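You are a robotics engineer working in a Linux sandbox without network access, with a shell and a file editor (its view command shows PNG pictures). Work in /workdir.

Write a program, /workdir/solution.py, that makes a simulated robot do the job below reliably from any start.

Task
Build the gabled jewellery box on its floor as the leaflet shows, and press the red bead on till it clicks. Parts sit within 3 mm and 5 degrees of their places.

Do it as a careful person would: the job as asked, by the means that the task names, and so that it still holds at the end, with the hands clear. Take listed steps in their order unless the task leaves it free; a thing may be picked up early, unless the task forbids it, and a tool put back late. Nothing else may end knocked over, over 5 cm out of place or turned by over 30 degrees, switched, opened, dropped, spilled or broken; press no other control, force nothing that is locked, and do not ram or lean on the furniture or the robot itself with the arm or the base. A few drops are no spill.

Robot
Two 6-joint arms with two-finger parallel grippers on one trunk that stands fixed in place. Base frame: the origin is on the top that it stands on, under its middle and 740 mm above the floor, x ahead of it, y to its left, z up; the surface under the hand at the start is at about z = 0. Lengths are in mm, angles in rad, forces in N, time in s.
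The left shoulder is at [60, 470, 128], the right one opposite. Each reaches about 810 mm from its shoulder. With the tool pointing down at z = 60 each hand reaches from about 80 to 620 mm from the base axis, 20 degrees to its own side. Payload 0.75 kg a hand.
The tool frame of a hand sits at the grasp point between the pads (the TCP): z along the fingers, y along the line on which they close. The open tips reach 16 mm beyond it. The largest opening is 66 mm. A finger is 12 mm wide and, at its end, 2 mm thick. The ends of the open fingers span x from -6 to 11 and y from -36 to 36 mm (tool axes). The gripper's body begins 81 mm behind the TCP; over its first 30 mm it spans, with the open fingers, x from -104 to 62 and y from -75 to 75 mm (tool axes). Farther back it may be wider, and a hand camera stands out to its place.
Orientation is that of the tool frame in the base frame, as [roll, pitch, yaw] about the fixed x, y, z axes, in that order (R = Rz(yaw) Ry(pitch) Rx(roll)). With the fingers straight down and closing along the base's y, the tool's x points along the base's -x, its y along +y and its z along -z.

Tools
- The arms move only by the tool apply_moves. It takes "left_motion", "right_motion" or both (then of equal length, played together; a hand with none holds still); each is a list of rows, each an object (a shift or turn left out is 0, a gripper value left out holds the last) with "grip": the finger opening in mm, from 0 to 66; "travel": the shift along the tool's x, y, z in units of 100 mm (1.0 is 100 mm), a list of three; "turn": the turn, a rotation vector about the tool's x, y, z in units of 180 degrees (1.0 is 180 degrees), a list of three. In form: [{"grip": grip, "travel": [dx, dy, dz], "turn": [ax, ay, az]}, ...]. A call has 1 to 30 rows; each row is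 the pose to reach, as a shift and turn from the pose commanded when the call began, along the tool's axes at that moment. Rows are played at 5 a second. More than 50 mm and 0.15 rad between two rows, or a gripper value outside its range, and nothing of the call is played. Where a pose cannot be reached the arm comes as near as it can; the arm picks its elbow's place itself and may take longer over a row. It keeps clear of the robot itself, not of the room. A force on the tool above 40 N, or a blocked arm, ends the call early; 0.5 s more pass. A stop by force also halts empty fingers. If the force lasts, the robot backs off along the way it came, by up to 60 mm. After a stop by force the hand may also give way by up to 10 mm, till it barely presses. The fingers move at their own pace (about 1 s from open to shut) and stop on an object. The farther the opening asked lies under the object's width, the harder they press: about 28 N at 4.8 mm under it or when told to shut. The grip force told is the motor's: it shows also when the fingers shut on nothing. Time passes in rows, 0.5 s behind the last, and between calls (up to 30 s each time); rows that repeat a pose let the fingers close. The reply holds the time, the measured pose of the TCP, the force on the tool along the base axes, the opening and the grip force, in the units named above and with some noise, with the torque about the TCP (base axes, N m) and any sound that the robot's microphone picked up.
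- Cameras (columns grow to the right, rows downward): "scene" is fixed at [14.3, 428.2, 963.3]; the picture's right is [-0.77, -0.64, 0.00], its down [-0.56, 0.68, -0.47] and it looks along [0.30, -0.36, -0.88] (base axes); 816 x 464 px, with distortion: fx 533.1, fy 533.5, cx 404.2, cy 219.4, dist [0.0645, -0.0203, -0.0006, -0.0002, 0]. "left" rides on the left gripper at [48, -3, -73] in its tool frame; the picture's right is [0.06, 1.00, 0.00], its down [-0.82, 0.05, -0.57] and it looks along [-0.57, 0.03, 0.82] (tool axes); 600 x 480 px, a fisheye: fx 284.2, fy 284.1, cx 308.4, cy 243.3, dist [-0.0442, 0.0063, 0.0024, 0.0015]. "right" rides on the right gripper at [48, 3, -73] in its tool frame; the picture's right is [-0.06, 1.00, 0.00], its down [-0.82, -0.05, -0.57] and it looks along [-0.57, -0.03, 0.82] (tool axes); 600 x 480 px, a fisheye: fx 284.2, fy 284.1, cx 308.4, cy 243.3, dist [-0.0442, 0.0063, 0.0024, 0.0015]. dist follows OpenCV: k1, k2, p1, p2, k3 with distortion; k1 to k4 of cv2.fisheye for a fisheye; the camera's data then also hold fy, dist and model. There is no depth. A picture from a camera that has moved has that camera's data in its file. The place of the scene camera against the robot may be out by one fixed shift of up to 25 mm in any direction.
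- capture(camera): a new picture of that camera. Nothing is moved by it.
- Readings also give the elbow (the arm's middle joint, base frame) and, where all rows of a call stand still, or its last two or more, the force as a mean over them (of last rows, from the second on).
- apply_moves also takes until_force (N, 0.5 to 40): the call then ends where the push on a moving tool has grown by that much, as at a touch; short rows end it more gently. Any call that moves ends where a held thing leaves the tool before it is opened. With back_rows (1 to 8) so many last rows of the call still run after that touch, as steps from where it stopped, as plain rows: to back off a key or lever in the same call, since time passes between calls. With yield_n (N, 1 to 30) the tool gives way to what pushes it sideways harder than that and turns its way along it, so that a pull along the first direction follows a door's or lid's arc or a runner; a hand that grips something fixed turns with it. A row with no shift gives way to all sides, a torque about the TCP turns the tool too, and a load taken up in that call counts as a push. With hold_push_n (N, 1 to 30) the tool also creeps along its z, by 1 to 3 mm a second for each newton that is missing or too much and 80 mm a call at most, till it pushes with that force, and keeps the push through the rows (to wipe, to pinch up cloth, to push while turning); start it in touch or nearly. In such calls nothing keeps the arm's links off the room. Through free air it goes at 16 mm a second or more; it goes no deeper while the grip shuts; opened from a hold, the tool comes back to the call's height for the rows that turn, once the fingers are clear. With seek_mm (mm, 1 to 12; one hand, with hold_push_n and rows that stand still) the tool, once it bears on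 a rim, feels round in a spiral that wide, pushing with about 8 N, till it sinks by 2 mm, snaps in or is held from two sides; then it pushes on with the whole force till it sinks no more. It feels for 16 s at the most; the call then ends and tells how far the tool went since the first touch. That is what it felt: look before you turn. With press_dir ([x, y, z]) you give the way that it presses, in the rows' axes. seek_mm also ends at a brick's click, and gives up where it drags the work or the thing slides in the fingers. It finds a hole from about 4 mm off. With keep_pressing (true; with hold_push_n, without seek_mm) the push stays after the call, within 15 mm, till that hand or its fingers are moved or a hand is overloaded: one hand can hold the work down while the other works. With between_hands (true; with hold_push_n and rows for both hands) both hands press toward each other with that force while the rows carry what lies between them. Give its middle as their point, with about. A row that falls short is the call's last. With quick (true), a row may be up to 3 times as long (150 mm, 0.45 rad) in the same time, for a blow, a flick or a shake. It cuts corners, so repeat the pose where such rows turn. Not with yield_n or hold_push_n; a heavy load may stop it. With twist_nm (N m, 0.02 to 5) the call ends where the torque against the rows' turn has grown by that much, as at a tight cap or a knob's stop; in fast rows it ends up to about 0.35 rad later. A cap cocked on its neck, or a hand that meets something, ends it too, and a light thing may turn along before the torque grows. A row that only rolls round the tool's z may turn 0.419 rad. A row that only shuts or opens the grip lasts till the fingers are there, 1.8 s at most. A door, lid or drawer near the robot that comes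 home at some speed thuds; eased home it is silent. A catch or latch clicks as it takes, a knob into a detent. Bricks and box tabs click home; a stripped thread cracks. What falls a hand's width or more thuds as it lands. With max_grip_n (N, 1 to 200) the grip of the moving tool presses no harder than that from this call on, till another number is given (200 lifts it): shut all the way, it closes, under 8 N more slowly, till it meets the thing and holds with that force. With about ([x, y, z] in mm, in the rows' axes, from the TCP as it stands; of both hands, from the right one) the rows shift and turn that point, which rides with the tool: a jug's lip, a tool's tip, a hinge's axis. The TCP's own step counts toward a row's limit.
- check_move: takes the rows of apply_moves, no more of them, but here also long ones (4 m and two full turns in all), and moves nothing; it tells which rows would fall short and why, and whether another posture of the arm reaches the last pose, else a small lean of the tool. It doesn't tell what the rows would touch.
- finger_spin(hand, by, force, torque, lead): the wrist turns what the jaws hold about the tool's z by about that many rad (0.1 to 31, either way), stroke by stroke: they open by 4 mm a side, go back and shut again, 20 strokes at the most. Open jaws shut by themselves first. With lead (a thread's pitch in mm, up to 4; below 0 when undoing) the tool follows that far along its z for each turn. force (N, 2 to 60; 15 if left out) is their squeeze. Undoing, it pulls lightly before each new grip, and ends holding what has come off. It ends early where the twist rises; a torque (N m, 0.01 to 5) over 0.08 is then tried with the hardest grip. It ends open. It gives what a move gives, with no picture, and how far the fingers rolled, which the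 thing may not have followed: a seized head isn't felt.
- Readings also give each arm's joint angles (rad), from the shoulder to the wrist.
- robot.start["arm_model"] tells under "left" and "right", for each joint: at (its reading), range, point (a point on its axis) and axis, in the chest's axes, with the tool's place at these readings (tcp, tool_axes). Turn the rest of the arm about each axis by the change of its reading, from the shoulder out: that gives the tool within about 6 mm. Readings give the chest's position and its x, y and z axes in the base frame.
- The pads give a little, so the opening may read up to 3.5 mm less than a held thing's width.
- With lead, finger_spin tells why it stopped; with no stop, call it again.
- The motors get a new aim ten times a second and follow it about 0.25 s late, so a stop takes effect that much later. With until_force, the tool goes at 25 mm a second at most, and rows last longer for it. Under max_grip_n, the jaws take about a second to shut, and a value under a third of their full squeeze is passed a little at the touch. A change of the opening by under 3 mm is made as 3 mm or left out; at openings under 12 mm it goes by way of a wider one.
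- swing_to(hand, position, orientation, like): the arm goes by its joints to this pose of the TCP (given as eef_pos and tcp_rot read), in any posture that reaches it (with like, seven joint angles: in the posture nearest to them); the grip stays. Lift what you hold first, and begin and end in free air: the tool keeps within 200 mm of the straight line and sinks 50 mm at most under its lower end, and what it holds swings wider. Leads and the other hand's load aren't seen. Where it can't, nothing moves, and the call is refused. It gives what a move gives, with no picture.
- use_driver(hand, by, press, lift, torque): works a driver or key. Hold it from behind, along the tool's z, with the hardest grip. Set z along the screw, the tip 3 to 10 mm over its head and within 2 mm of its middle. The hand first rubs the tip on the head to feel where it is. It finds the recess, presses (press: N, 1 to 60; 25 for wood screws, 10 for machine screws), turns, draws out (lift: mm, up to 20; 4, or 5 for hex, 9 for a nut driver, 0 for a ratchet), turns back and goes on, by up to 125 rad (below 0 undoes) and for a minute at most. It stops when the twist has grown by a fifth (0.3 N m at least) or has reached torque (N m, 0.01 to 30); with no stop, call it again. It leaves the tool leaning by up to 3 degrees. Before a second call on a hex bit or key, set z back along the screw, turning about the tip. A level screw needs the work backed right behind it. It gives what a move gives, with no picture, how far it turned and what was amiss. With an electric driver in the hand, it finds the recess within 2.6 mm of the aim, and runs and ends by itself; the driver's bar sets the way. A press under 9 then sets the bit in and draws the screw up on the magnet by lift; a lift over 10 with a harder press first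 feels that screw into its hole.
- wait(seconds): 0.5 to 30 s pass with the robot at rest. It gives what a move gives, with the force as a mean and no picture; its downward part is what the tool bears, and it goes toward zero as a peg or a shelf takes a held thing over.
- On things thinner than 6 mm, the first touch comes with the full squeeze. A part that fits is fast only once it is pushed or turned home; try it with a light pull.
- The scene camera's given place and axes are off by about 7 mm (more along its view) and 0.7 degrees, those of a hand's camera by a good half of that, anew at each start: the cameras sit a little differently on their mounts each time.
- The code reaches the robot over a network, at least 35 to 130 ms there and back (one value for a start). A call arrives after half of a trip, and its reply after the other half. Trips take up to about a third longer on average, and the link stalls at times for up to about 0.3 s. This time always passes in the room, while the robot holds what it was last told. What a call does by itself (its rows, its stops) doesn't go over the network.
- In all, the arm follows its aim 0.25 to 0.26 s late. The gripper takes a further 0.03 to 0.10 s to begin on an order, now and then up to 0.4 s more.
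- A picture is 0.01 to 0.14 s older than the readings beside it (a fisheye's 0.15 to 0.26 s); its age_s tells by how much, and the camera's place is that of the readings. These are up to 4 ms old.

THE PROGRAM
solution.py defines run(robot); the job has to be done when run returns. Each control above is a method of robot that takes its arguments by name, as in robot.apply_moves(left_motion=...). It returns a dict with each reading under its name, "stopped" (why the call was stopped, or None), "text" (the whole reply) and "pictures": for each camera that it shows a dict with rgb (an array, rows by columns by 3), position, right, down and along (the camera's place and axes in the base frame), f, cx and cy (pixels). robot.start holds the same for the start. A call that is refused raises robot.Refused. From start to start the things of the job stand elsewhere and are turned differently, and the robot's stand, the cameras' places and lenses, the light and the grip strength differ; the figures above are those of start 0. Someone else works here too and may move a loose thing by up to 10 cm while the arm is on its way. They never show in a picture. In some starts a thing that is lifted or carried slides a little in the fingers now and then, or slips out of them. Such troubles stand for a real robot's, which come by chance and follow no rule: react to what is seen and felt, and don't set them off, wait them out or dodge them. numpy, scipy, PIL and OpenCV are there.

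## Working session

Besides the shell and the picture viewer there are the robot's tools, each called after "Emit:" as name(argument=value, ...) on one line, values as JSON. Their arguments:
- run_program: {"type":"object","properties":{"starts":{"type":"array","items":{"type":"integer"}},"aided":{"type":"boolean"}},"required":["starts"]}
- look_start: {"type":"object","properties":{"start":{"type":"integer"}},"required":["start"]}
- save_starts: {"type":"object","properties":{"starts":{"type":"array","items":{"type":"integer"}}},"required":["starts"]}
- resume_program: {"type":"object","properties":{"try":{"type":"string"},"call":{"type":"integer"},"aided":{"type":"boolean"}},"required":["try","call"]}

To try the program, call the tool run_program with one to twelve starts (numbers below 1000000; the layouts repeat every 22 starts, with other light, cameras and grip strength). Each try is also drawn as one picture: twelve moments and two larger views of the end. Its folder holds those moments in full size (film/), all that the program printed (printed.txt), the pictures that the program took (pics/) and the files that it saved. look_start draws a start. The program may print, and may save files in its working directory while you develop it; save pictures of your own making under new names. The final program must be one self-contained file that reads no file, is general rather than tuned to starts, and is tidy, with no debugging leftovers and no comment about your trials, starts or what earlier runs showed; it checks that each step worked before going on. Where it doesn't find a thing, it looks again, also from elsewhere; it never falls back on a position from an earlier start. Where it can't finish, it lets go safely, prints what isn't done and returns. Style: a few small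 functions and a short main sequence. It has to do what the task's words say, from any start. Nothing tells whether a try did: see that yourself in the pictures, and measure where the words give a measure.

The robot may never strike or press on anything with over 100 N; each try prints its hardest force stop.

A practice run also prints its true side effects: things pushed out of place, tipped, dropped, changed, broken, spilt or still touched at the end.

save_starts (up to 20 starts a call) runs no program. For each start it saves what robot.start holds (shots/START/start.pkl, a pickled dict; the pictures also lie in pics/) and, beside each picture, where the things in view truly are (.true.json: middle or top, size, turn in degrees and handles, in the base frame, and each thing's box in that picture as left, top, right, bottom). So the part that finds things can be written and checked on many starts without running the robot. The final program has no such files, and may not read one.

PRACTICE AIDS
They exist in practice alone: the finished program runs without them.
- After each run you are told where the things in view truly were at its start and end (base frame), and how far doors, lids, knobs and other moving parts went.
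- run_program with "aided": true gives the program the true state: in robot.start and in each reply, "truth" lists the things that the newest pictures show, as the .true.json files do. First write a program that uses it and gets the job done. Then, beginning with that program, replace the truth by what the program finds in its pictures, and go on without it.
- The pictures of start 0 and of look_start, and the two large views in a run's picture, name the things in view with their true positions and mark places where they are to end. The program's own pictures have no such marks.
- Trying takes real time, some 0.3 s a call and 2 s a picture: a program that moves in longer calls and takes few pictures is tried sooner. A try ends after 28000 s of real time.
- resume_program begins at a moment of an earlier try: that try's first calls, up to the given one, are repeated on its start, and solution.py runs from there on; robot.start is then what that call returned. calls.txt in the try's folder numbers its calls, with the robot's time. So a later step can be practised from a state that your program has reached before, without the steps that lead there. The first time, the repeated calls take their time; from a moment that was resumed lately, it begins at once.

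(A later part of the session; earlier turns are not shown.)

```bash
cd /workdir && cat src/30_vision.py
```

```text
# ---------------------------------------------------------------- pictures

def features(rgb):
    """Two hues and a damped brightness, on a log scale."""
    r, g, b = np.moveaxis(np.log(np.asarray(rgb, np.float32) + 10), -1, 0)
    return np.stack([r - b, 2 * g - r - b, 0.1 * (r + g + b)], -1)


def picture_pose(picture):
    axes = np.array([picture['right'], picture['down'], picture['along']]).T
    return pose(Rotation.from_matrix(axes).as_matrix(), picture['position'])


class View:
    """A fisheye picture, the camera's pose with its spread (mm, rad), and the hands that are in the way."""

    def __init__(self, picture, T, spread, hands):
        self.rgb = picture['rgb'].astype(np.float32)
        self.focus = np.array([picture['f'], picture['fy']])
        self.centre = np.array([picture['cx'], picture['cy']])
        self.lens = np.r_[picture['dist'][::-1], 1]
        self.T, self.expected, self.spread, self.hands = T, T, np.repeat(spread, 3), hands
        self.size = np.array(self.rgb.shape[1::-1])

    def project(self, points):
        """Pixels of points in the camera's frame."""
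        r = norm(points[..., :2], axis=-1, keepdims=True) + 1e-9
        angle = np.arctan2(r, points[..., 2:])
        return self.centre + self.focus * points[..., :2] / r * angle * np.polyval(self.lens, np.minimum(angle ** 2, 2))

    def rays(self, pixels):
        """Directions in the world of the rays through pixels."""
        flat = (pixels - self.centre) / self.focus
        angle = r = norm(flat, axis=-1, keepdims=True) + 1e-9
        for _ in range(5):
            angle = r / np.polyval(self.lens, angle ** 2)
        return np.concatenate([flat / r * np.sin(angle), np.cos(angle)], -1) @ self.T[:3, :3].T

    def pixels(self, points):
        return self.project((points - self.T[:3, 3]) @ self.T[:3, :3])

    def colours(self, pixels):
        return cv2.remap(self.rgb, pixels.astype(np.float32), None, cv2.INTER_LINEAR)

    def shows(self, pixels):
        inside = ((pixels > 5) & (pixels < self.size - 6)).all(-1)
        return inside & (norm(pixels - self.size / 2, axis=-1) < 288)

    def trace(self, parts, pixels):
        return trace(parts + self.hands, self.T[:3, 3], self.rays(pixels))


def trace(parts, origin, rays):
    """Distance, material and normal of what rays meet; the table if no part."""
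    distance = origin[2] / np.maximum(-rays[:, 2], 0.02)
    kind, normal = np.zeros(len(rays), int), np.tile(Z, (len(rays), 1))
    for part in parts:
        R = part.T[:3, :3]
        reach, face = part.shape.cast((origin - part.T[:3, 3]) @ R, rays @ R)
        hit = reach < distance
        distance[hit], kind[hit] = reach[hit], part.shape.kinds[face[hit]]
        normal[hit] = part.shape.planes[face[hit], :3] @ R.T
    return distance, kind, normal


def surface(parts, spots):
    """Height of what lies uppermost at some spots."""
    rays = unit(spots * [1, 1, 0] - 1e5 * Z)
    return 1e5 + trace(parts, 1e5 * Z, rays)[0] * rays[:, 2]


# ---------------------------------------------------------------- fitting edges

def outline_points(view, part, spacing):
    """Points along a part's silhouette and creases, in its frame, with their edges' directions."""
    shape, eye = part.shape, (inv(part.T) @ view.T)[:3, 3]
    front = shape.planes[:, :3] @ eye + shape.planes[:, 3] > 0
    one, other = shape.edges[:, 2], shape.edges[:, 3]
    sharp = (shape.planes[one, :3] * shape.planes[other, :3]).sum(1) < 0.8
    edges = shape.edges[(front[one] ^ front[other]) | (front[one] & front[other] & sharp)]
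    a, b = shape.corners[edges[:, 0]], shape.corners[edges[:, 1]]
    angle = norm(unit(a - eye) - unit(b - eye), axis=1)
    counts = np.clip(np.round(angle * view.focus[0] / spacing), 1, 60).astype(int)
    edge = np.repeat(np.arange(len(edges)), counts)
    share = (np.arange(len(edge)) - (np.cumsum(counts) - counts)[edge] + 0.5) / counts[edge]
    return a[edge] + share[:, None] * (b - a)[edge], unit(b - a)[edge]


def expected_edges(view, parts, used, free):
    """Where the model foretells a visible step in colour, and the colours on its two sides."""
    found = [outline_points(view, part, 3 if part in free else 6) for part in used]
    owner = np.repeat(np.arange(len(used)), [len(points) for points, _ in found])
    local = np.vstack([points for points, _ in found])
    world = np.vstack([apply(part.T, points) for part, (points, _) in zip(used, found)])
    along = np.vstack([ways @ part.T[:3, :3].T for part, (_, ways) in zip(used, found)])
    pixel = view.pixels(world)
    seen = view.shows(pixel) & (norm(world - view.T[:3, 3], axis=1) > 35)
    owner, local, world, along, pixel = owner[seen], local[seen], world[seen], along[seen], pixel[seen]
    across = unit(view.pixels(world + 0.05 * along) - pixel)[:, ::-1] * [-1, 1]
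    distance, kind, normal = view.trace(parts, np.vstack([pixel + k * across for k in (-0.05, 0.05, -2, 2)]))
    colour = features(shade(kind, normal)).reshape(4, -1, 3)
    good = np.abs(distance.reshape(4, -1)[:2].min(0) - norm(world - view.T[:3, 3], axis=1)) < 1
    good &= norm(colour[1] - colour[0], axis=1) > 0.12
    good &= (np.abs(colour[:2] - colour[2:]).sum(2) < 0.07).all(0)
    good &= kind.reshape(4, -1).max(0) < np.where(owner < len(used) - len(free), KIND['paper'], KIND['ignored'])
    edges = dict(owner=owner, local=local, pixel=pixel, across=across, before=colour[0], after=colour[1])
    return {name: values[good] for name, values in edges.items()}


def find_edges(view, edges, reach):
    """Searches across each foretold edge for its step in colour; adds the pixel found and a weight."""
    half, across = 6, edges['across']
    offsets = np.arange(-reach - 3, reach + 3.01, 0.5)
    profile = 0
    for k in (-2, 0, 2):
        where = (edges['pixel'] + k * across[:, ::-1] * [1, -1])[:, None] + offsets[:, None] * across[:, None]
        profile = profile + view.colours(where) / 3
    total = np.concatenate([0 * profile[:, :1], np.cumsum(profile, 1)], 1)
    c = np.arange(half, len(offsets) - half)
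    before = (total[:, c - 1] - total[:, c - half]) / (half - 1)
    after = (total[:, c + half + 1] - total[:, c + 2]) / (half - 1)
    seen_before, seen_after = features(before), features(after)
    step = (edges['after'] - edges['before'])[:, None]
    strength = ((seen_after - seen_before) * step).sum(2) / (step * step).sum(2)
    miss = (seen_before - edges['before'][:, None]) ** 2 + (seen_after - edges['after'][:, None]) ** 2
    score = np.clip(strength, 0, 1.5) * np.exp(-miss @ [4, 4, 2] - 0.3 * (offsets[c] / reach) ** 2)
    rows, best = np.arange(len(score)), score.argmax(1)
    slope = ((profile[:, 2:] - profile[:, :-2]) * (after - before)[rows, best][:, None]).sum(2)
    place = offsets[c][best]
    for _ in range(3):
        weight = np.maximum(slope, 0) ** 2 * np.exp(-0.3 * (offsets[1:-1] - place[:, None]) ** 2) + 1e-9
        place = weight @ offsets[1:-1] / weight.sum(1)
    edges['found'] = edges['pixel'] + place[:, None] * across
    edges['weight'] = np.clip((score[rows, best] - 0.1) / 0.3, 0, 1)


def edge_errors(view, edges, used, frames):
    """Pixel errors of the edges, and their slopes against the camera's pose and each free part's."""
    poses = np.array([part.T for part in used])[edges['owner']]
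    world = np.einsum('nij,nj->ni', poses[:, :3, :3], edges['local']) + poses[:, :3, 3]
    seen = apply(inv(view.T), world)
    pixel = view.project(seen)
    pull = np.stack([((view.project(seen + 0.01 * e) - pixel) * edges['across']).sum(1) * 100 for e in (X, Y, Z)], 1)
    slopes = [-np.c_[pull, np.cross(seen, pull)]]
    for part, frame in frames.items():
        own = pull @ view.T[:3, :3].T @ frame[:3, :3] * (edges['owner'] == used.index(part))[:, None]
        slopes.append(np.c_[own, np.cross(apply(inv(frame), world), own)])
    return ((pixel - edges['found']) * edges['across']).sum(1), np.hstack(slopes)


def fit(views, parts, free=None, reaches=(8, 5, 3), trusted=None):
    """Fits the cameras' poses, and those of the free parts, to the edges in the views.

    free maps a part to a frame and its spread along and about that frame's axes. Gives, for each free part,
    the share of its edges that were found where the fit puts them.
    """
    free = free or {}
    used = [part for part in (trusted or parts) if part not in free] + list(free)
    starts = {part: inv(frame) @ part.T for part, (frame, _) in free.items()}
    prior = np.concatenate([view.spread for view in views] + [spread for _, spread in free.values()]) ** -2.
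    x = np.zeros((len(views) + len(free), 6))
    x[:len(views)] = [untwist(inv(view.expected) @ view.T) for view in views]
    frames = {part: frame for part, (frame, _) in free.items()}
    for reach in reaches:
        for view in views:
            view.edges = expected_edges(view, parts, used, free)
            if len(view.edges['owner']):
                find_edges(view, view.edges, reach)
        for k in range(6):
            normal, pull = np.diag(prior), prior * x.ravel()
            for i, view in enumerate(views):
                view.information, view.edges['good'] = np.zeros((6, 6)), np.zeros(0, bool)
                if len(view.edges['owner']):
                    error, slopes = edge_errors(view, view.edges, used, frames)
                    weight = 0.5 * view.edges['weight'] / (1 + (error / max(0.8, reach / 2 * 0.75 ** k)) ** 2) ** 2
                    own = np.r_[6 * i:6 * i + 6, 6 * len(views):x.size]
                    normal[np.ix_(own, own)] += (slopes.T * weight) @ slopes
                    pull[own] += slopes.T @ (weight * error)
                    still = weight * (view.edges['owner'] < len(used) - len(free))
                    view.information = (slopes[:, :6].T * still) @ slopes[:, :6]
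                    view.edges['good'] = (np.abs(error) < 1.2) & (view.edges['weight'] > 0.25)
            x -= np.linalg.solve(normal, pull).reshape(-1, 6)
            for view, row in zip(views, x):
                view.T = view.expected @ twist(row)
            for part, row in zip(free, x[len(views):]):
                frames[part] = free[part][0] @ twist(row)
                part.T = frames[part] @ starts[part]
    for view in views:
        view.match = view.edges['good'].sum() / (len(view.edges['good']) + 20)
    owner, good = (np.concatenate([view.edges[name] for view in views]) for name in ('owner', 'good'))
    return [good[owner == used.index(part)].sum() / ((owner == used.index(part)).sum() + 5) for part in free]


def locate_camera(view, parts, tries):
    """Fits a camera whose pose is known only roughly, from ever farther guesses till the edges agree."""
    guess, best = view.T, (0, view.T)
    for k in range(tries):
        x = RANDOM.standard_normal(6) * [25, 15, 5, 0.03, 0.03, 0.03] * min(k, 1 + k / 15)
        view.T = pose(spin(x[3:]) @ guess[:3, :3], guess[:3, 3] + x[:3])
        fit([view], parts, reaches=(30, 20, 12, 8, 5))
        best = max(best, (view.match, view.T), key=lambda tried: tried[0])
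        if view.match > 0.62:
            break
    view.T = best[1]
    fit([view], parts, reaches=(5, 3))


# ---------------------------------------------------------------- searching by colour

def likeness(seen, expected):
    miss = (seen - expected) / np.float32([0.24, 0.16, 0.17])
    return np.log(np.exp(-0.5 * (miss * miss).sum(-1)) + 0.03)


class Evidence:
    """How much better a supposed surface explains the views' pixels than the known parts do."""

    STEP = 2

    def __init__(self, views, parts):
        self.views, self.parts, self.maps = views, list(parts), []
        for view in views:
            small = cv2.resize(view.rgb, None, fx=1 / self.STEP, fy=1 / self.STEP, interpolation=cv2.INTER_AREA)
            pixels = (np.indices(small.shape[:2]).reshape(2, -1)[::-1].T + 0.5) * self.STEP - 0.5
            distance, kind, normal = view.trace(parts, pixels)
            seen = features(small).reshape(-1, 3)
            known = np.where(kind >= KIND['paper'], np.nan, likeness(seen, features(shade(kind, normal))))
            self.maps.append((seen, view.rays(pixels), distance, known))

    def covered(self, part):
        """For each view: its maps, the pixels that a part would cover, and the part's distance and likeness there."""
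        for view, (seen, rays, distance, known) in zip(self.views, self.maps):
            reach, kind, normal = trace([part], view.T[:3, 3], rays)
            hit = reach < distance
            yield distance, known, hit, reach[hit], likeness(seen[hit], features(shade(kind[hit], normal[hit])))

    def gain(self, part):
        return sum(np.nansum(fitting - known[hit]) for _, known, hit, _, fitting in self.covered(part))

    def add(self, part):
        self.parts.append(part)
        for distance, known, hit, reach, fitting in self.covered(part):
            distance[hit], known[hit] = reach, fitting

    def sightings(self, points):
        """For each view: the colours at some points, how well the known parts explain them, and whether they are in sight."""
        for view, (seen, _, distance, known) in zip(self.views, self.maps):
            pixel, back = view.pixels(points), view.T[:3, 3] - points
            cell = np.clip(pixel + 0.5, 0, view.size - 1).astype(int) // self.STEP @ [1, view.size[0] // self.STEP]
            shown = view.shows(pixel) & (norm(back, axis=-1) < distance[cell] + 6) & np.isfinite(known[cell])
            yield seen[cell], np.nan_to_num(known[cell]), shown, back

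    def weigh(self, points, kinds, normals):
        """The gain for each of some surface points, summed over the views by how large they would show it."""
        total, expected = 0, features(shade(kinds, normals))
        for seen, known, shown, back in self.sightings(points):
            reach = norm(back, axis=-1)
            size = shown * np.maximum((back * normals).sum(-1), 0) / reach * np.minimum(250 / reach, 1)
            total = total + (likeness(seen, expected) - known) * size
        return total

    def haze(self, points, material):
        """The gain for each of some points if it lay within a material, whichever way that faces."""
        total, count, shades = np.zeros(len(points)), 2, features(shade(material, np.outer((0, 0.4, 1), Z)))
        for seen, known, shown, _ in self.sightings(points):
            total[shown] += np.max([likeness(seen[shown], each) for each in shades], 0) - known[shown]
            count = count + shown
        return total / count

    def score(self, shape, poses, count):
        some = shape.spread[:count]
        faces = shape.faces[some]
        normals = shape.planes[faces, :3] @ np.swapaxes(poses[:, :3, :3], 1, 2)
        return self.weigh(apply(poses, shape.points[some]), shape.kinds[faces], normals).mean(1)

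    def climb(self, shape, frame, T, spread, rounds=8, tries=100):
        """The best pose near T by a random search that narrows; the spread is along and about a frame's axes."""
        best, spread, own = np.zeros(6), np.array(spread, float), inv(frame) @ T
        for _ in range(rounds):
            x = best + spread * RANDOM.standard_normal((tries, 6))
            x[0] = best
            top = x[np.argsort(-self.score(shape, frame @ twist(x) @ own, 200))[:tries // 10]]
            best, spread = top[0], 0.5 * spread + 0.5 * top.std(0)
        return frame @ twist(best) @ own

    def likeliest(self, shape, poses, count):
        """The best few of some poses of a shape, each unlike the others."""
        scores, middles, found = self.score(shape, poses, 40), poses @ inv(shape.centred), []
        for _ in range(count):
            found.append(poses[scores.argmax()])
            away, turned = gap_between(middles[scores.argmax()], middles)
            scores[(away < 20) & (turned < 50)] = -np.inf
        return found

    def lying(self, kind, region):
        """The likeliest poses of a part that lies steadily on a level top."""
        shape, spots = SHAPES[kind], grid(region * [1, 1, 0], 3 if np.ptp(region[:, 0]) < 100 else 6).reshape(-1, 3)
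        height = surface(self.parts, spots)
        spots = (spots + np.outer(height, Z))[(height < 30) | (kind == 'bead')]
        spots, found = best_spread(spots, self.haze(spots + 7 * Z, shape.material)), []
        for attitude, count in zip(attitudes(kind) if len(spots) else [], (3, 2, 2, 2)):
            turns = pose(turn(Z, np.arange(0, 360, 15)) @ attitude) @ shape.centred
            poses = pose(p=spots - apply(turns[0], shape.corners)[:, 2].min() * Z)[:, None] @ turns
            found += self.likeliest(shape, poses.reshape(-1, 4, 4), count)
        return found

    def leaning(self, shape, region):
        """The likeliest poses of a shape that is turned in any way."""
        cell, radius = 6, norm(shape.high - shape.low) / 2 + 6
        cells = grid(region + np.outer(SIGNS, [radius] * 3), cell)
        points, haze = cells.reshape(-1, 3), np.full(cells.shape[:3], -3.)
        space = ((cells > TABLE[0] - [50, 50, 0]) & (cells < TABLE[1] + 50)).all(-1)
        haze[space] = self.haze(cells[space], shape.material)
        within = ((region[0] <= points) & (points <= region[1])).all(1)
        middles = best_spread(points[within], gaussian_filter(np.maximum(haze, 0), radius / 60).ravel()[within])
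        turns = pose(Rotation.random(2000, RANDOM).as_matrix()) @ shape.centred
        strides = np.array(haze.strides) // haze.itemsize
        offsets = (apply(turns, RANDOM.choice(shape.points, 40)) / cell).round().astype(int) @ strides
        scores = np.array([haze.take(offsets + k).mean(1) for k in ((middles - points[0]) / cell).round().astype(int) @ strides])
        i, k = np.unravel_index(np.argsort(-scores, None)[:3000], scores.shape)
        return self.likeliest(shape, pose(p=middles[i]) @ turns[k], 5)


TABLE = np.array([(-340, -410, 0), (240, 480, 190)])
NEARBY = np.outer(SIGNS, (18, 18, 18))


def grid(region, spacing):
    return np.stack(np.meshgrid(*[np.arange(a, b + 1, spacing) for a, b in region.T], indexing='ij'), -1).astype(float)


def best_spread(points, gains, count=260):
    """Those of some points that have the best gains, and an even choice of all that have a good gain."""
    points, good, spacing = points[np.argsort(-gains)], (gains > 0.5).sum(), 6
    while len(thinned(points[:good], spacing)) > count:
        spacing *= 1.1
    return np.vstack([points[:30], thinned(points[:good], spacing)])


def leaflet_pose(evidence):
    """The leaflet stands behind the board, where the views show the red picture that is printed on it."""
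    picture = grid(np.array([(0, -196, 27), (0, -108, 80)]), 6).reshape(-1, 3) @ turn(Y, 29.4).T
    places = grid(np.array([(146, -90, 0), (176, 90, 0)]), 3).reshape(-1, 3)
    gains = evidence.haze((places[:, None] + picture).reshape(-1, 3), KIND['red']).reshape(len(places), -1).mean(1)
    return pose(p=places[(gains - np.abs(places[:, 1]) / 1000).argmax()])


def own_frame(part):
    return pose(p=part.middle())


def sight_frame(view, part):
    """A frame in a part's middle whose z runs along the line of sight, where one view tells little."""
    return pose(Rotation.align_vectors([part.middle() - view.T[:3, 3]], [Z])[0].as_matrix(), part.middle())


def best_views(views, part, parts, count=5):
    """The views that show most of a part."""
    points = part.points()[::len(part.shape.points) // 60]

    def worth(view):
        pixel, reach = view.pixels(points), norm(points - view.T[:3, 3], axis=1)
        return ((view.shows(pixel) & (view.trace(parts, pixel)[0] > reach - 8)) / reach).sum()
    return sorted(views, key=worth)[-count:]


def plausibility(part, parts):
    """1 for a part that stands upright on something; less if it is overturned, 0 if it is buried or floats."""
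    points = part.points()
    buried, gap = (ground(points) - points[:, 2]).max(), (points[:, 2] - surface(parts, points)).min()
    return np.clip((5 - buried) / 2.5, 0, 1) * np.clip((8 - gap) / 4, 0, 1) * (1 if part.T[2, 2] > 0.9 else 0.97)


def likeliest_twin(part, worth):
    """A part, or one that is turned so as to look nearly the same, whichever is worth most."""
    return max([part] + [new_part(part.kind, part.T @ T) for T in TWINS.get(part.kind, ())], key=worth)


def search(kind, evidence, region):
    """Looks for a loose part of this kind; gives the best find and its share of matching edges."""
    shape = SHAPES[kind]
    spread = np.array((5, 5, 1, 0.002, 0.002, 0.3) if kind == 'bead' else (6, 6, 4, 0.12, 0.12, 0.12))

    def refined(T):
        part = new_part(kind, T)
        quality, = fit(best_views(evidence.views, part, evidence.parts), evidence.parts + [part],
                       {part: (own_frame(part), spread)}, (8, 5, 3))
        return evidence.gain(part) * plausibility(part, evidence.parts), quality, part

    def best_near(poses, *finds):
        finds += tuple(refined(evidence.climb(shape, own_frame(new_part(kind, T)), T, 1.3 * spread)) for T in poses)
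        return max(finds, key=lambda find: find[0] * min(find[1], 0.7))

    find = best_near(evidence.lying(kind, region), (0, 0, new_part(kind, pose(p=region.mean(0)))))
    if find[1] < 0.7 and kind != 'bead':
        find = best_near(evidence.leaning(shape, region), find)
    gain, quality, part = best_near([find[2].T] * 2, find)
    twin = likeliest_twin(part, lambda twin: evidence.gain(twin) * plausibility(twin, evidence.parts))
    if twin is not part:
        gain, quality, part = refined(twin.T)
    return part, quality if gain > 0 else 0


# ---------------------------------------------------------------- where a post's grooves are

POST_FACE = grid(np.array([(-8, -6, 6), (-8, 6, 70)]), 1)[0, :, ::2]


def groove_sign(view, T, others):
    """Up to 1 if the -x face of a post in pose T is darker along its middle, down to -1 if not; 0 if it is out of sight."""
    points = apply(T, POST_FACE)
    back, pixels = view.T[:3, 3] - points, view.pixels(points)
    free = view.trace(others, pixels.reshape(-1, 2))[0].reshape(points.shape[:2]) > norm(back, axis=-1) - 2
    shown = (free & view.shows(pixels) & (unit(back) @ T[:3, 0] < -0.35)).all(0)
    if shown.sum() < 6:
        return 0
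    light = np.log(view.colours(pixels).sum(-1) + 20)[:, shown]
    contrast = np.median(light[[0, 1, -2, -1]].mean(0) - light[4:9].mean(0))
    width = np.abs((pixels[-1] - pixels[0])[shown] @ (unit(pixels[0, -1] - pixels[0, 0])[::-1] * [1, -1])).mean()
    return np.clip((contrast - 0.26) / 0.15, -1, 1) * np.clip((width - 6) / 10, 0, 1)


def as_grooved(views, post, others):
    """A post's pose, turned about its length so that its grooves lie where the views show them."""
    signs = np.array([sum(groove_sign(view, T, others) for view in views) for T in post.T @ QUARTERS])
    return post.T @ QUARTERS[(signs + np.roll(signs, 1) + [0.3, 0, 0, 0]).argmax()]


# ---------------------------------------------------------------- how the bead lies

SPOKES = lathe((1, 0), sides=72)[:, :2]
BEAD_TURNS = [np.eye(3), turn(Y, 180), *(turn(Z, azimuth) @ turn(Y, tilt) for tilt in (90, 138) for azimuth in range(0, 360, 10))]


def off_centre(radii):
    """The shift that best explains the radii along the spokes, and what it and a common radius leave of them."""
    terms, weight = np.c_[SPOKES, np.ones(len(SPOKES))], np.ones(len(SPOKES))
    for _ in range(6):
        x = np.linalg.lstsq(terms * weight[:, None], radii * weight, rcond=None)[0]
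        weight = 1 / np.hypot(0.3, radii - terms @ x)
    return x[:2], radii - terms @ x


def bead_outline(view, middle):
    """The bead's centre in a view, and the radii along the spokes at which its redness ends."""
    centre, steps = view.pixels(middle), np.arange(6, 12.5, 0.1) * view.focus[0] / norm(view.T[:3, 3] - middle)
    radii = np.zeros(len(SPOKES))
    for _ in range(4):
        centre = centre + off_centre(radii)[0]
        redness = gaussian_filter(view.colours(centre + SPOKES[:, None] * steps[:, None]) @ (X - Y), (0, 2))
        fall = np.minimum(np.gradient(redness, axis=1), 0) ** 2
        weight = fall * np.exp(-0.2 * (steps - steps[fall.argmax(1), None]) ** 2) + 1e-9
        radii = weight @ steps / weight.sum(1)
    return centre, radii


def bead_match(view, centre, radii, bead):
    """Grows as an outline has a bead's shape, and as the bore, if it faces the view, looks darker than its rim."""
    middle = view.pixels(bead.middle())
    sides = ConvexHull(view.pixels(apply(bead.T, bead.shape.corners)) - middle).equations
    shift, rest = off_centre(radii - 1 / (SPOKES @ sides[:, :2].T / -sides[:, 2]).max(1))
    rings = view.pixels(apply(bead.T, lathe((1, 0), (4.6, 0), sides=8))) - middle + centre + shift
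    bore, rim = view.colours(rings.reshape(2, 8, 2))[..., 0] + 5
    facing = bead.T[:3, 2] @ unit(bead.T[:3, 3] - view.T[:3, 3]) > 0.35
    return np.exp(-8 * rest ** 2).mean() + 0.4 * facing * np.clip(np.log(np.sort(rim)[1] / bore.mean()), -0.6, 0.6)


def bead_as_it_lies(views, middle):
    """Upright or overturned, the bead looks nearly alike; close views tell which way it lies."""
    outlines = [(view, *bead_outline(view, middle)) for view in views]
    beads = [new_part('bead', pose(R, middle) @ SHAPES['bead'].centred) for R in BEAD_TURNS]
    return max(beads, key=lambda bead: np.mean([bead_match(*each, bead) for each in outlines]) + 0.06 * (bead is beads[0]))
```

```bash
cd /workdir && cat src/40_arm.py src/90_main.py
```

```text
# ---------------------------------------------------------------- the arms

UPPER_ARM, FOREARM, HAND, BEND = 305.85, 300., 199.7, 0.196
LOWEST = np.array([-2.9, -1.7, 0.1, -2.9, 0.05, -2.9])
HIGHEST = np.array([2.9, 1.17, 3.0, 2.9, 2.1, 2.9])
STIFFNESS = 1000. * np.array([82, 250, 250, 58, 105, 12])
RUN_UP = np.array([(-2, 4, 20), (-5, 11, 28), (-5, 11, 28), (-3, 6, 20), (-1, 1.5, 13), (0, 0, 8), (0, 0, 7), (0, 0, 7),
                   (0, 0, 3.5), (0, 0, 0)])
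SLEEVE = lathe(*[(38, z) for z in range(-30, 340, 20)], sides=10)
CALIBRATION_SPREAD = np.array([80, 80, 6, 0.03, 0.03, 0.2] + [0.05] * 6 + [4, 4, 4, 0.008, 0.008, 0.008])


def chain(q):
    """Elbow, wrist and tool pose, seen from the shoulder."""
    angle = np.moveaxis(np.degrees(q), -1, 0)
    waist = turn(Z, angle[0])
    forearm = waist @ turn(Y, angle[1] + angle[2])
    R = forearm @ turn(Z, angle[3]) @ turn(Y, angle[4]) @ turn(Z, angle[5])
    elbow = (waist @ turn(Y, angle[1] + np.degrees(BEND)))[..., 2] * UPPER_ARM
    wrist = elbow + forearm[..., 2] * FOREARM
    return elbow, wrist, pose(R, wrist + R[..., 2] * HAND)


def solve_chain(T):
    """Joint angles for tool poses seen from the shoulder."""
    wrist = T[..., :3, 3] - HAND * T[..., :3, 2]
    span = norm(wrist, axis=-1)
    fold = np.arccos(np.clip((span ** 2 - UPPER_ARM ** 2 - FOREARM ** 2) / (2 * UPPER_ARM * FOREARM), -1, 1))
    lean = np.arccos(wrist[..., 2] / span) - np.arctan2(FOREARM * np.sin(fold), UPPER_ARM + FOREARM * np.cos(fold))
    waist = np.arctan2(wrist[..., 1], wrist[..., 0])
    W = np.swapaxes(turn(Z, np.degrees(waist)) @ turn(Y, np.degrees(lean + fold)), -1, -2) @ T[..., :3, :3]
    return np.stack([waist, lean - BEND, fold + BEND, np.arctan2(W[..., 1, 2], W[..., 0, 2]),
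                     np.arccos(np.clip(W[..., 2, 2], -1, 1)), np.arctan2(W[..., 2, 1], -W[..., 2, 0])], -1)


def sag_and_friction(q):
    """How far the motors' aim has to lie beyond q for the arm's weight, and to make a joint move."""
    elbow, wrist, tool = chain(q)
    load = norm((elbow + wrist + 0.5 * tool[:3, 3])[:2]) / 1000
    return np.radians([(0, -1.4 * load, -0.6, 0, -0.1, 0), (0.3, 0.15 + 0.7 * load, 0.5, 0.2, 0.2, 0.2)])


def droop(q, heading):
    sag, friction = sag_and_friction(q)
    return sag + friction * heading


def give(q, force):
    """How far the motors' aim has to lie beyond q for the tool to push with a force."""
    slopes = (chain(q + 1e-5 * np.eye(6))[2] - chain(q)[2])[:, :3, 3] / 1e-5
    return slopes @ force / STIFFNESS


class Trouble(Exception):
    """A part of the work did not go as planned."""


class Arm:
    """One arm. Its readings differ from the truth by a calibration that it learns from its own pictures."""

    def __init__(self, robot, side):
        self.robot, self.side, self.sign = robot, side, 1 if side == 'left' else -1
        self.shoulder = pose(p=(60, 470 * self.sign, 128))
        self.mirror = np.array([-self.sign, 1, 1, -self.sign, 1, -self.sign])
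        self.heading, self.bias, self.pushing, self.clicked = np.zeros(6), 0, False, False
        self.read(robot.start)
        self.aim = self.q
        self.mount = inv(self.shoulder @ chain(self.q)[2]) @ picture_pose(robot.start['pictures'][side])
        self.errors, self.sightings = np.zeros(18), []
        self.load, self.grasp, self.opening, self.setbacks, self.tries = None, None, 66, 0, []

    def read(self, reply):
        R = Rotation.from_euler('xyz', reply[self.side + '_tcp_rot']).as_matrix()
        self.q = solve_chain(inv(self.shoulder) @ pose(R, reply[self.side + '_eef_pos']))
        self.gap, self.force = reply[self.side + '_finger_gap'], np.array(reply[self.side + '_wrist_force'])
        self.clicked |= any(sound in reply.get('text', '') for sound in ('click', 'snap'))
        return reply

    def moved(self, reply, aim):
        """Takes note of a motion's reply; a call that is cut short leaves the aim where the tool is."""
        self.read(reply)
        self.aim = aim
        if reply['stopped'] or 'out of reach' in reply['text']:
            self.aim, self.heading, self.pushing = self.q, np.zeros(6), False
            raise Trouble(reply['stopped'] or f'the {self.side} arm fell short')
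        return reply

    def root(self, errors=None):
        return pose(p=(-350, 70, 0)) @ self.shoulder @ twist((self.errors if errors is None else errors)[:6])

    def tool(self, q=None, errors=None):
        errors = self.errors if errors is None else errors
        return self.root(errors) @ chain((self.q if q is None else q) + errors[6:12])[2]

    def camera(self, q=None, errors=None):
        errors = self.errors if errors is None else errors
        return self.tool(q, errors) @ self.mount @ twist(errors[12:])

    def joints(self, T):
        return solve_chain(inv(self.root()) @ T) - self.errors[6:12]

    def learn(self, view):
        """Refits the calibration with the camera's pose that a view has given."""
        variance = inv(view.information + np.diag([1e-3] * 3 + [10] * 3)) + np.diag([0.15] * 3 + [3e-6] * 3)
        self.sightings.append((view.q, inv(view.T), np.linalg.cholesky(inv(variance)).T))
        q, seen, weights = (np.array(column) for column in zip(*self.sightings))

        def misfit(errors):
            miss = np.einsum('nij,nj->ni', weights, untwist(seen @ self.camera(q, errors)))
            miss /= (1 + (miss * miss).sum(1, keepdims=True) / 20) ** 0.25
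            return np.r_[miss.ravel(), errors / CALIBRATION_SPREAD]
        self.errors = least_squares(misfit, self.errors, x_scale=CALIBRATION_SPREAD, max_nfev=8).x

    def strain(self, q):
        """0 for an easy posture, growing toward full stretch, the joints' ends and a straight wrist; inf beyond."""
        span = (UPPER_ARM + FOREARM) * np.cos((q[..., 2] + min(self.errors[8], 0) - BEND) / 2)
        room = np.minimum(q - LOWEST, HIGHEST - q).min(-1)
        shares = np.stack([(span - 540) / 58, 1 - room / 0.25, (0.65 - q[..., 4]) / 0.4])
        return np.where(shares.max(0) < 1, (np.maximum(shares, 0) ** 2).sum(0), np.inf)

    def postures(self, T, rise=0):
        """The joint angles for tool poses, and the strain of moving between them and poses higher by rise."""
        q, raised = self.joints(T), self.joints(shifted(T, rise * Z))
        return q, np.where(np.abs(raised - q).max(-1) < 1, np.maximum(self.strain(q), self.strain(raised)), np.inf)

    def swing(self, q):
        """Goes straight through joint space to q, in halves where the whole way is refused."""
        heading = np.clip(self.heading + (q - self.q) / 0.01, -1, 1)
        aim = q + droop(q, heading)
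        T = self.shoulder @ chain(aim)[2]
        try:
            reply = self.robot.swing_to(hand=self.side, position=T[:3, 3].tolist(),
                                        orientation=Rotation.from_matrix(T[:3, :3]).as_euler('xyz').tolist(),
                                        like=np.insert(aim * self.mirror, 2, 0).tolist())
        except self.robot.Refused as refusal:
            if np.abs(q - self.q).max() < 0.3:
                raise Trouble(f'the {self.side} arm cannot swing on: {refusal}') from None
            self.swing((self.q + q) / 2)
            return self.swing(q)
        self.heading = heading
        self.moved(reply, aim)

    def play(self, aims):
        """Leads the motors' aim through these joint angles, in rows that are short enough."""
        path = [self.aim]
        for aim in aims:
            distance, angle = gap_between(chain(path[-1])[2], chain(aim)[2])
            self.heading = np.clip(self.heading + (aim - path[-1]) / sag_and_friction(aim)[1], -1, 1)
            path += list(np.linspace(path[-1], aim, int(max(distance / 35, angle / 6)) + 2)[1:])
        for k in range(1, len(path), 30):
            steps = untwist(inv(chain(self.aim)[2]) @ chain(np.array(path[k:k + 30]))[2])
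            rows = [{'travel': (x[:3] / 100).tolist(), 'turn': (x[3:] / np.pi).tolist()} for x in steps]
            self.moved(self.send(rows), path[k:k + 30][-1])

    def send(self, rows):
        try:
            return self.robot.apply_moves(**{self.side + '_motion': rows})
        except self.robot.Refused as refusal:
            raise Trouble(f'the {self.side} arm cannot move on: {refusal}') from None

    def follow(self, poses, pushes=0):
        """Goes through poses, allowing for sag and friction, and for the forces with which the tool is to push."""
        last, heading, aims = self.q, self.heading, []
        if not self.pushing:
            self.bias = self.aim - last - droop(last, heading)
        for q, push in zip(self.joints(poses), np.broadcast_to(pushes, (len(poses), 3))):
            heading = np.clip(heading + (q - last) / 0.003, -1, 1)
            aims.append(q + droop(q, heading) + self.bias + give(q, push))
            last = q
        self.pushing = np.any(push)
        self.play(aims)

    def slide(self, T, push=0):
        """Goes along a straight line to T."""
        distance, angle = gap_between(self.tool(), T)
        count = int(min(max(distance / 15, angle / 4) + 1, 30))
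        self.follow(between(self.tool(), T, np.arange(1, count + 1) / count), push)

    def back_off(self, way):
        self.slide(shifted(self.tool(), way))

    def aim_for(self, T):
        """The motors' aim for a pose nearby, if sag and friction stay as they are."""
        return self.aim + self.joints(T) - self.q

    def aim_along(self, way):
        """The motors' aim that shifts the tool, and does not turn it."""
        shift = chain(self.joints(shifted(self.tool(), way)))[2] - chain(self.q)[2]
        return solve_chain(shifted(chain(self.aim)[2], shift[..., :3, 3]))

    def outward(self):
        return unit((self.tool() - self.root())[:3, 3] * [1, 1, 0])

    def around(self, aim, offsets):
        """Aims at offsets from an aim, which are given outward from the shoulder, across, and up."""
        T = chain(aim)[2]
        out = unit(T[:3, 3] * [1, 1, 0])
        return solve_chain(shifted(T, offsets @ np.array([out, np.cross(Z, out), Z])))

    def come_down(self, aim):
        """Backs off, up and aside, and comes in to an aim, so that the joints' friction acts alike each time."""
        self.play([self.aim_along(12 * Z), *self.around(aim, RUN_UP)])

    def sink(self, way):
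        self.play(self.aim_along(np.outer((0.3, 0.6, 0.85, 1), way)))

    def stir(self, way, radius):
        """Goes round in a spiral about an aim that is shifted by way; a part that has caught on a rim slips in."""
        radii, angles = radius * np.r_[np.linspace(0.4, 1, 9), np.linspace(1, 0, 17)], np.arange(26) * np.pi / 3
        self.play(self.around(self.aim_along(way), np.c_[radii * np.sin(angles), radii * np.cos(angles), 0 * radii]))

    def bear(self, force):
        """Lets the blocked tool bear straight down with this force."""
        change = give(self.q, (self.force - force * Z) * [0.5, 0.5, 1])
        self.play(self.aim + np.outer((0.25, 0.5, 0.75, 1), change))
        self.rest()
        sag, friction = sag_and_friction(self.q)
        self.heading = np.clip((self.aim - self.q - sag) / friction, -1, 1)

    def grip(self, opening):
        self.read(self.send([{'grip': float(opening)}]))

    def rest(self, seconds=0.5):
        self.heading = 0.85 * self.heading
        return self.read(self.robot.wait(seconds=seconds))

    def look(self, other, spread=(1, 0.004)):
        picture = self.robot.capture(camera=self.side)['pictures'][self.side]
        view = View(picture, self.camera(), spread, self.hand() + other.hand())
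        view.q, view.arm = self.q, self
        return view

    def hand(self):
        return hand_parts(self.tool(), self.gap)

    def forearm(self, q):
        """Points on a sleeve round the forearm."""
        elbow, wrist, _ = chain(q + self.errors[6:12])
        axis = unit(wrist - elbow)
        side = unit(np.cross(axis, Z))
        return apply(self.root() @ pose(np.c_[side, np.cross(axis, side), axis], elbow), SLEEVE)


# ---------------------------------------------------------------- the job

EFFORTS = 45


def build(shop, steps):
    """Works on the first step that is not done, till all are or one has had all its efforts."""
    while undone := [step for step in steps if step.part not in shop.fixed]:
        step = undone[0]
        step.efforts += 1
        if step.efforts > EFFORTS:
            raise Trouble(f'the {step.kind} could not be put in')
        try:
            shop.work_on(step)
        except (Trouble, ValueError) as trouble:
            print(f'{step.kind}: {trouble}')
            shop.recover(trouble, step)


def run(robot):
    shop, steps = Workshop(robot), instructions()
    try:
        shop.find_missing(shop.calibrate())
        build(shop, steps)
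        shop.true_up(steps[-1])
    except Trouble as trouble:
        print(f'Giving up: {trouble}')
    shop.clear_away()
    undone = [step.kind for step in steps if step.part not in shop.fixed]
    print(f'Not done: {", ".join(undone)}.' if undone else 'The box is built and its bead is pressed on.')
```

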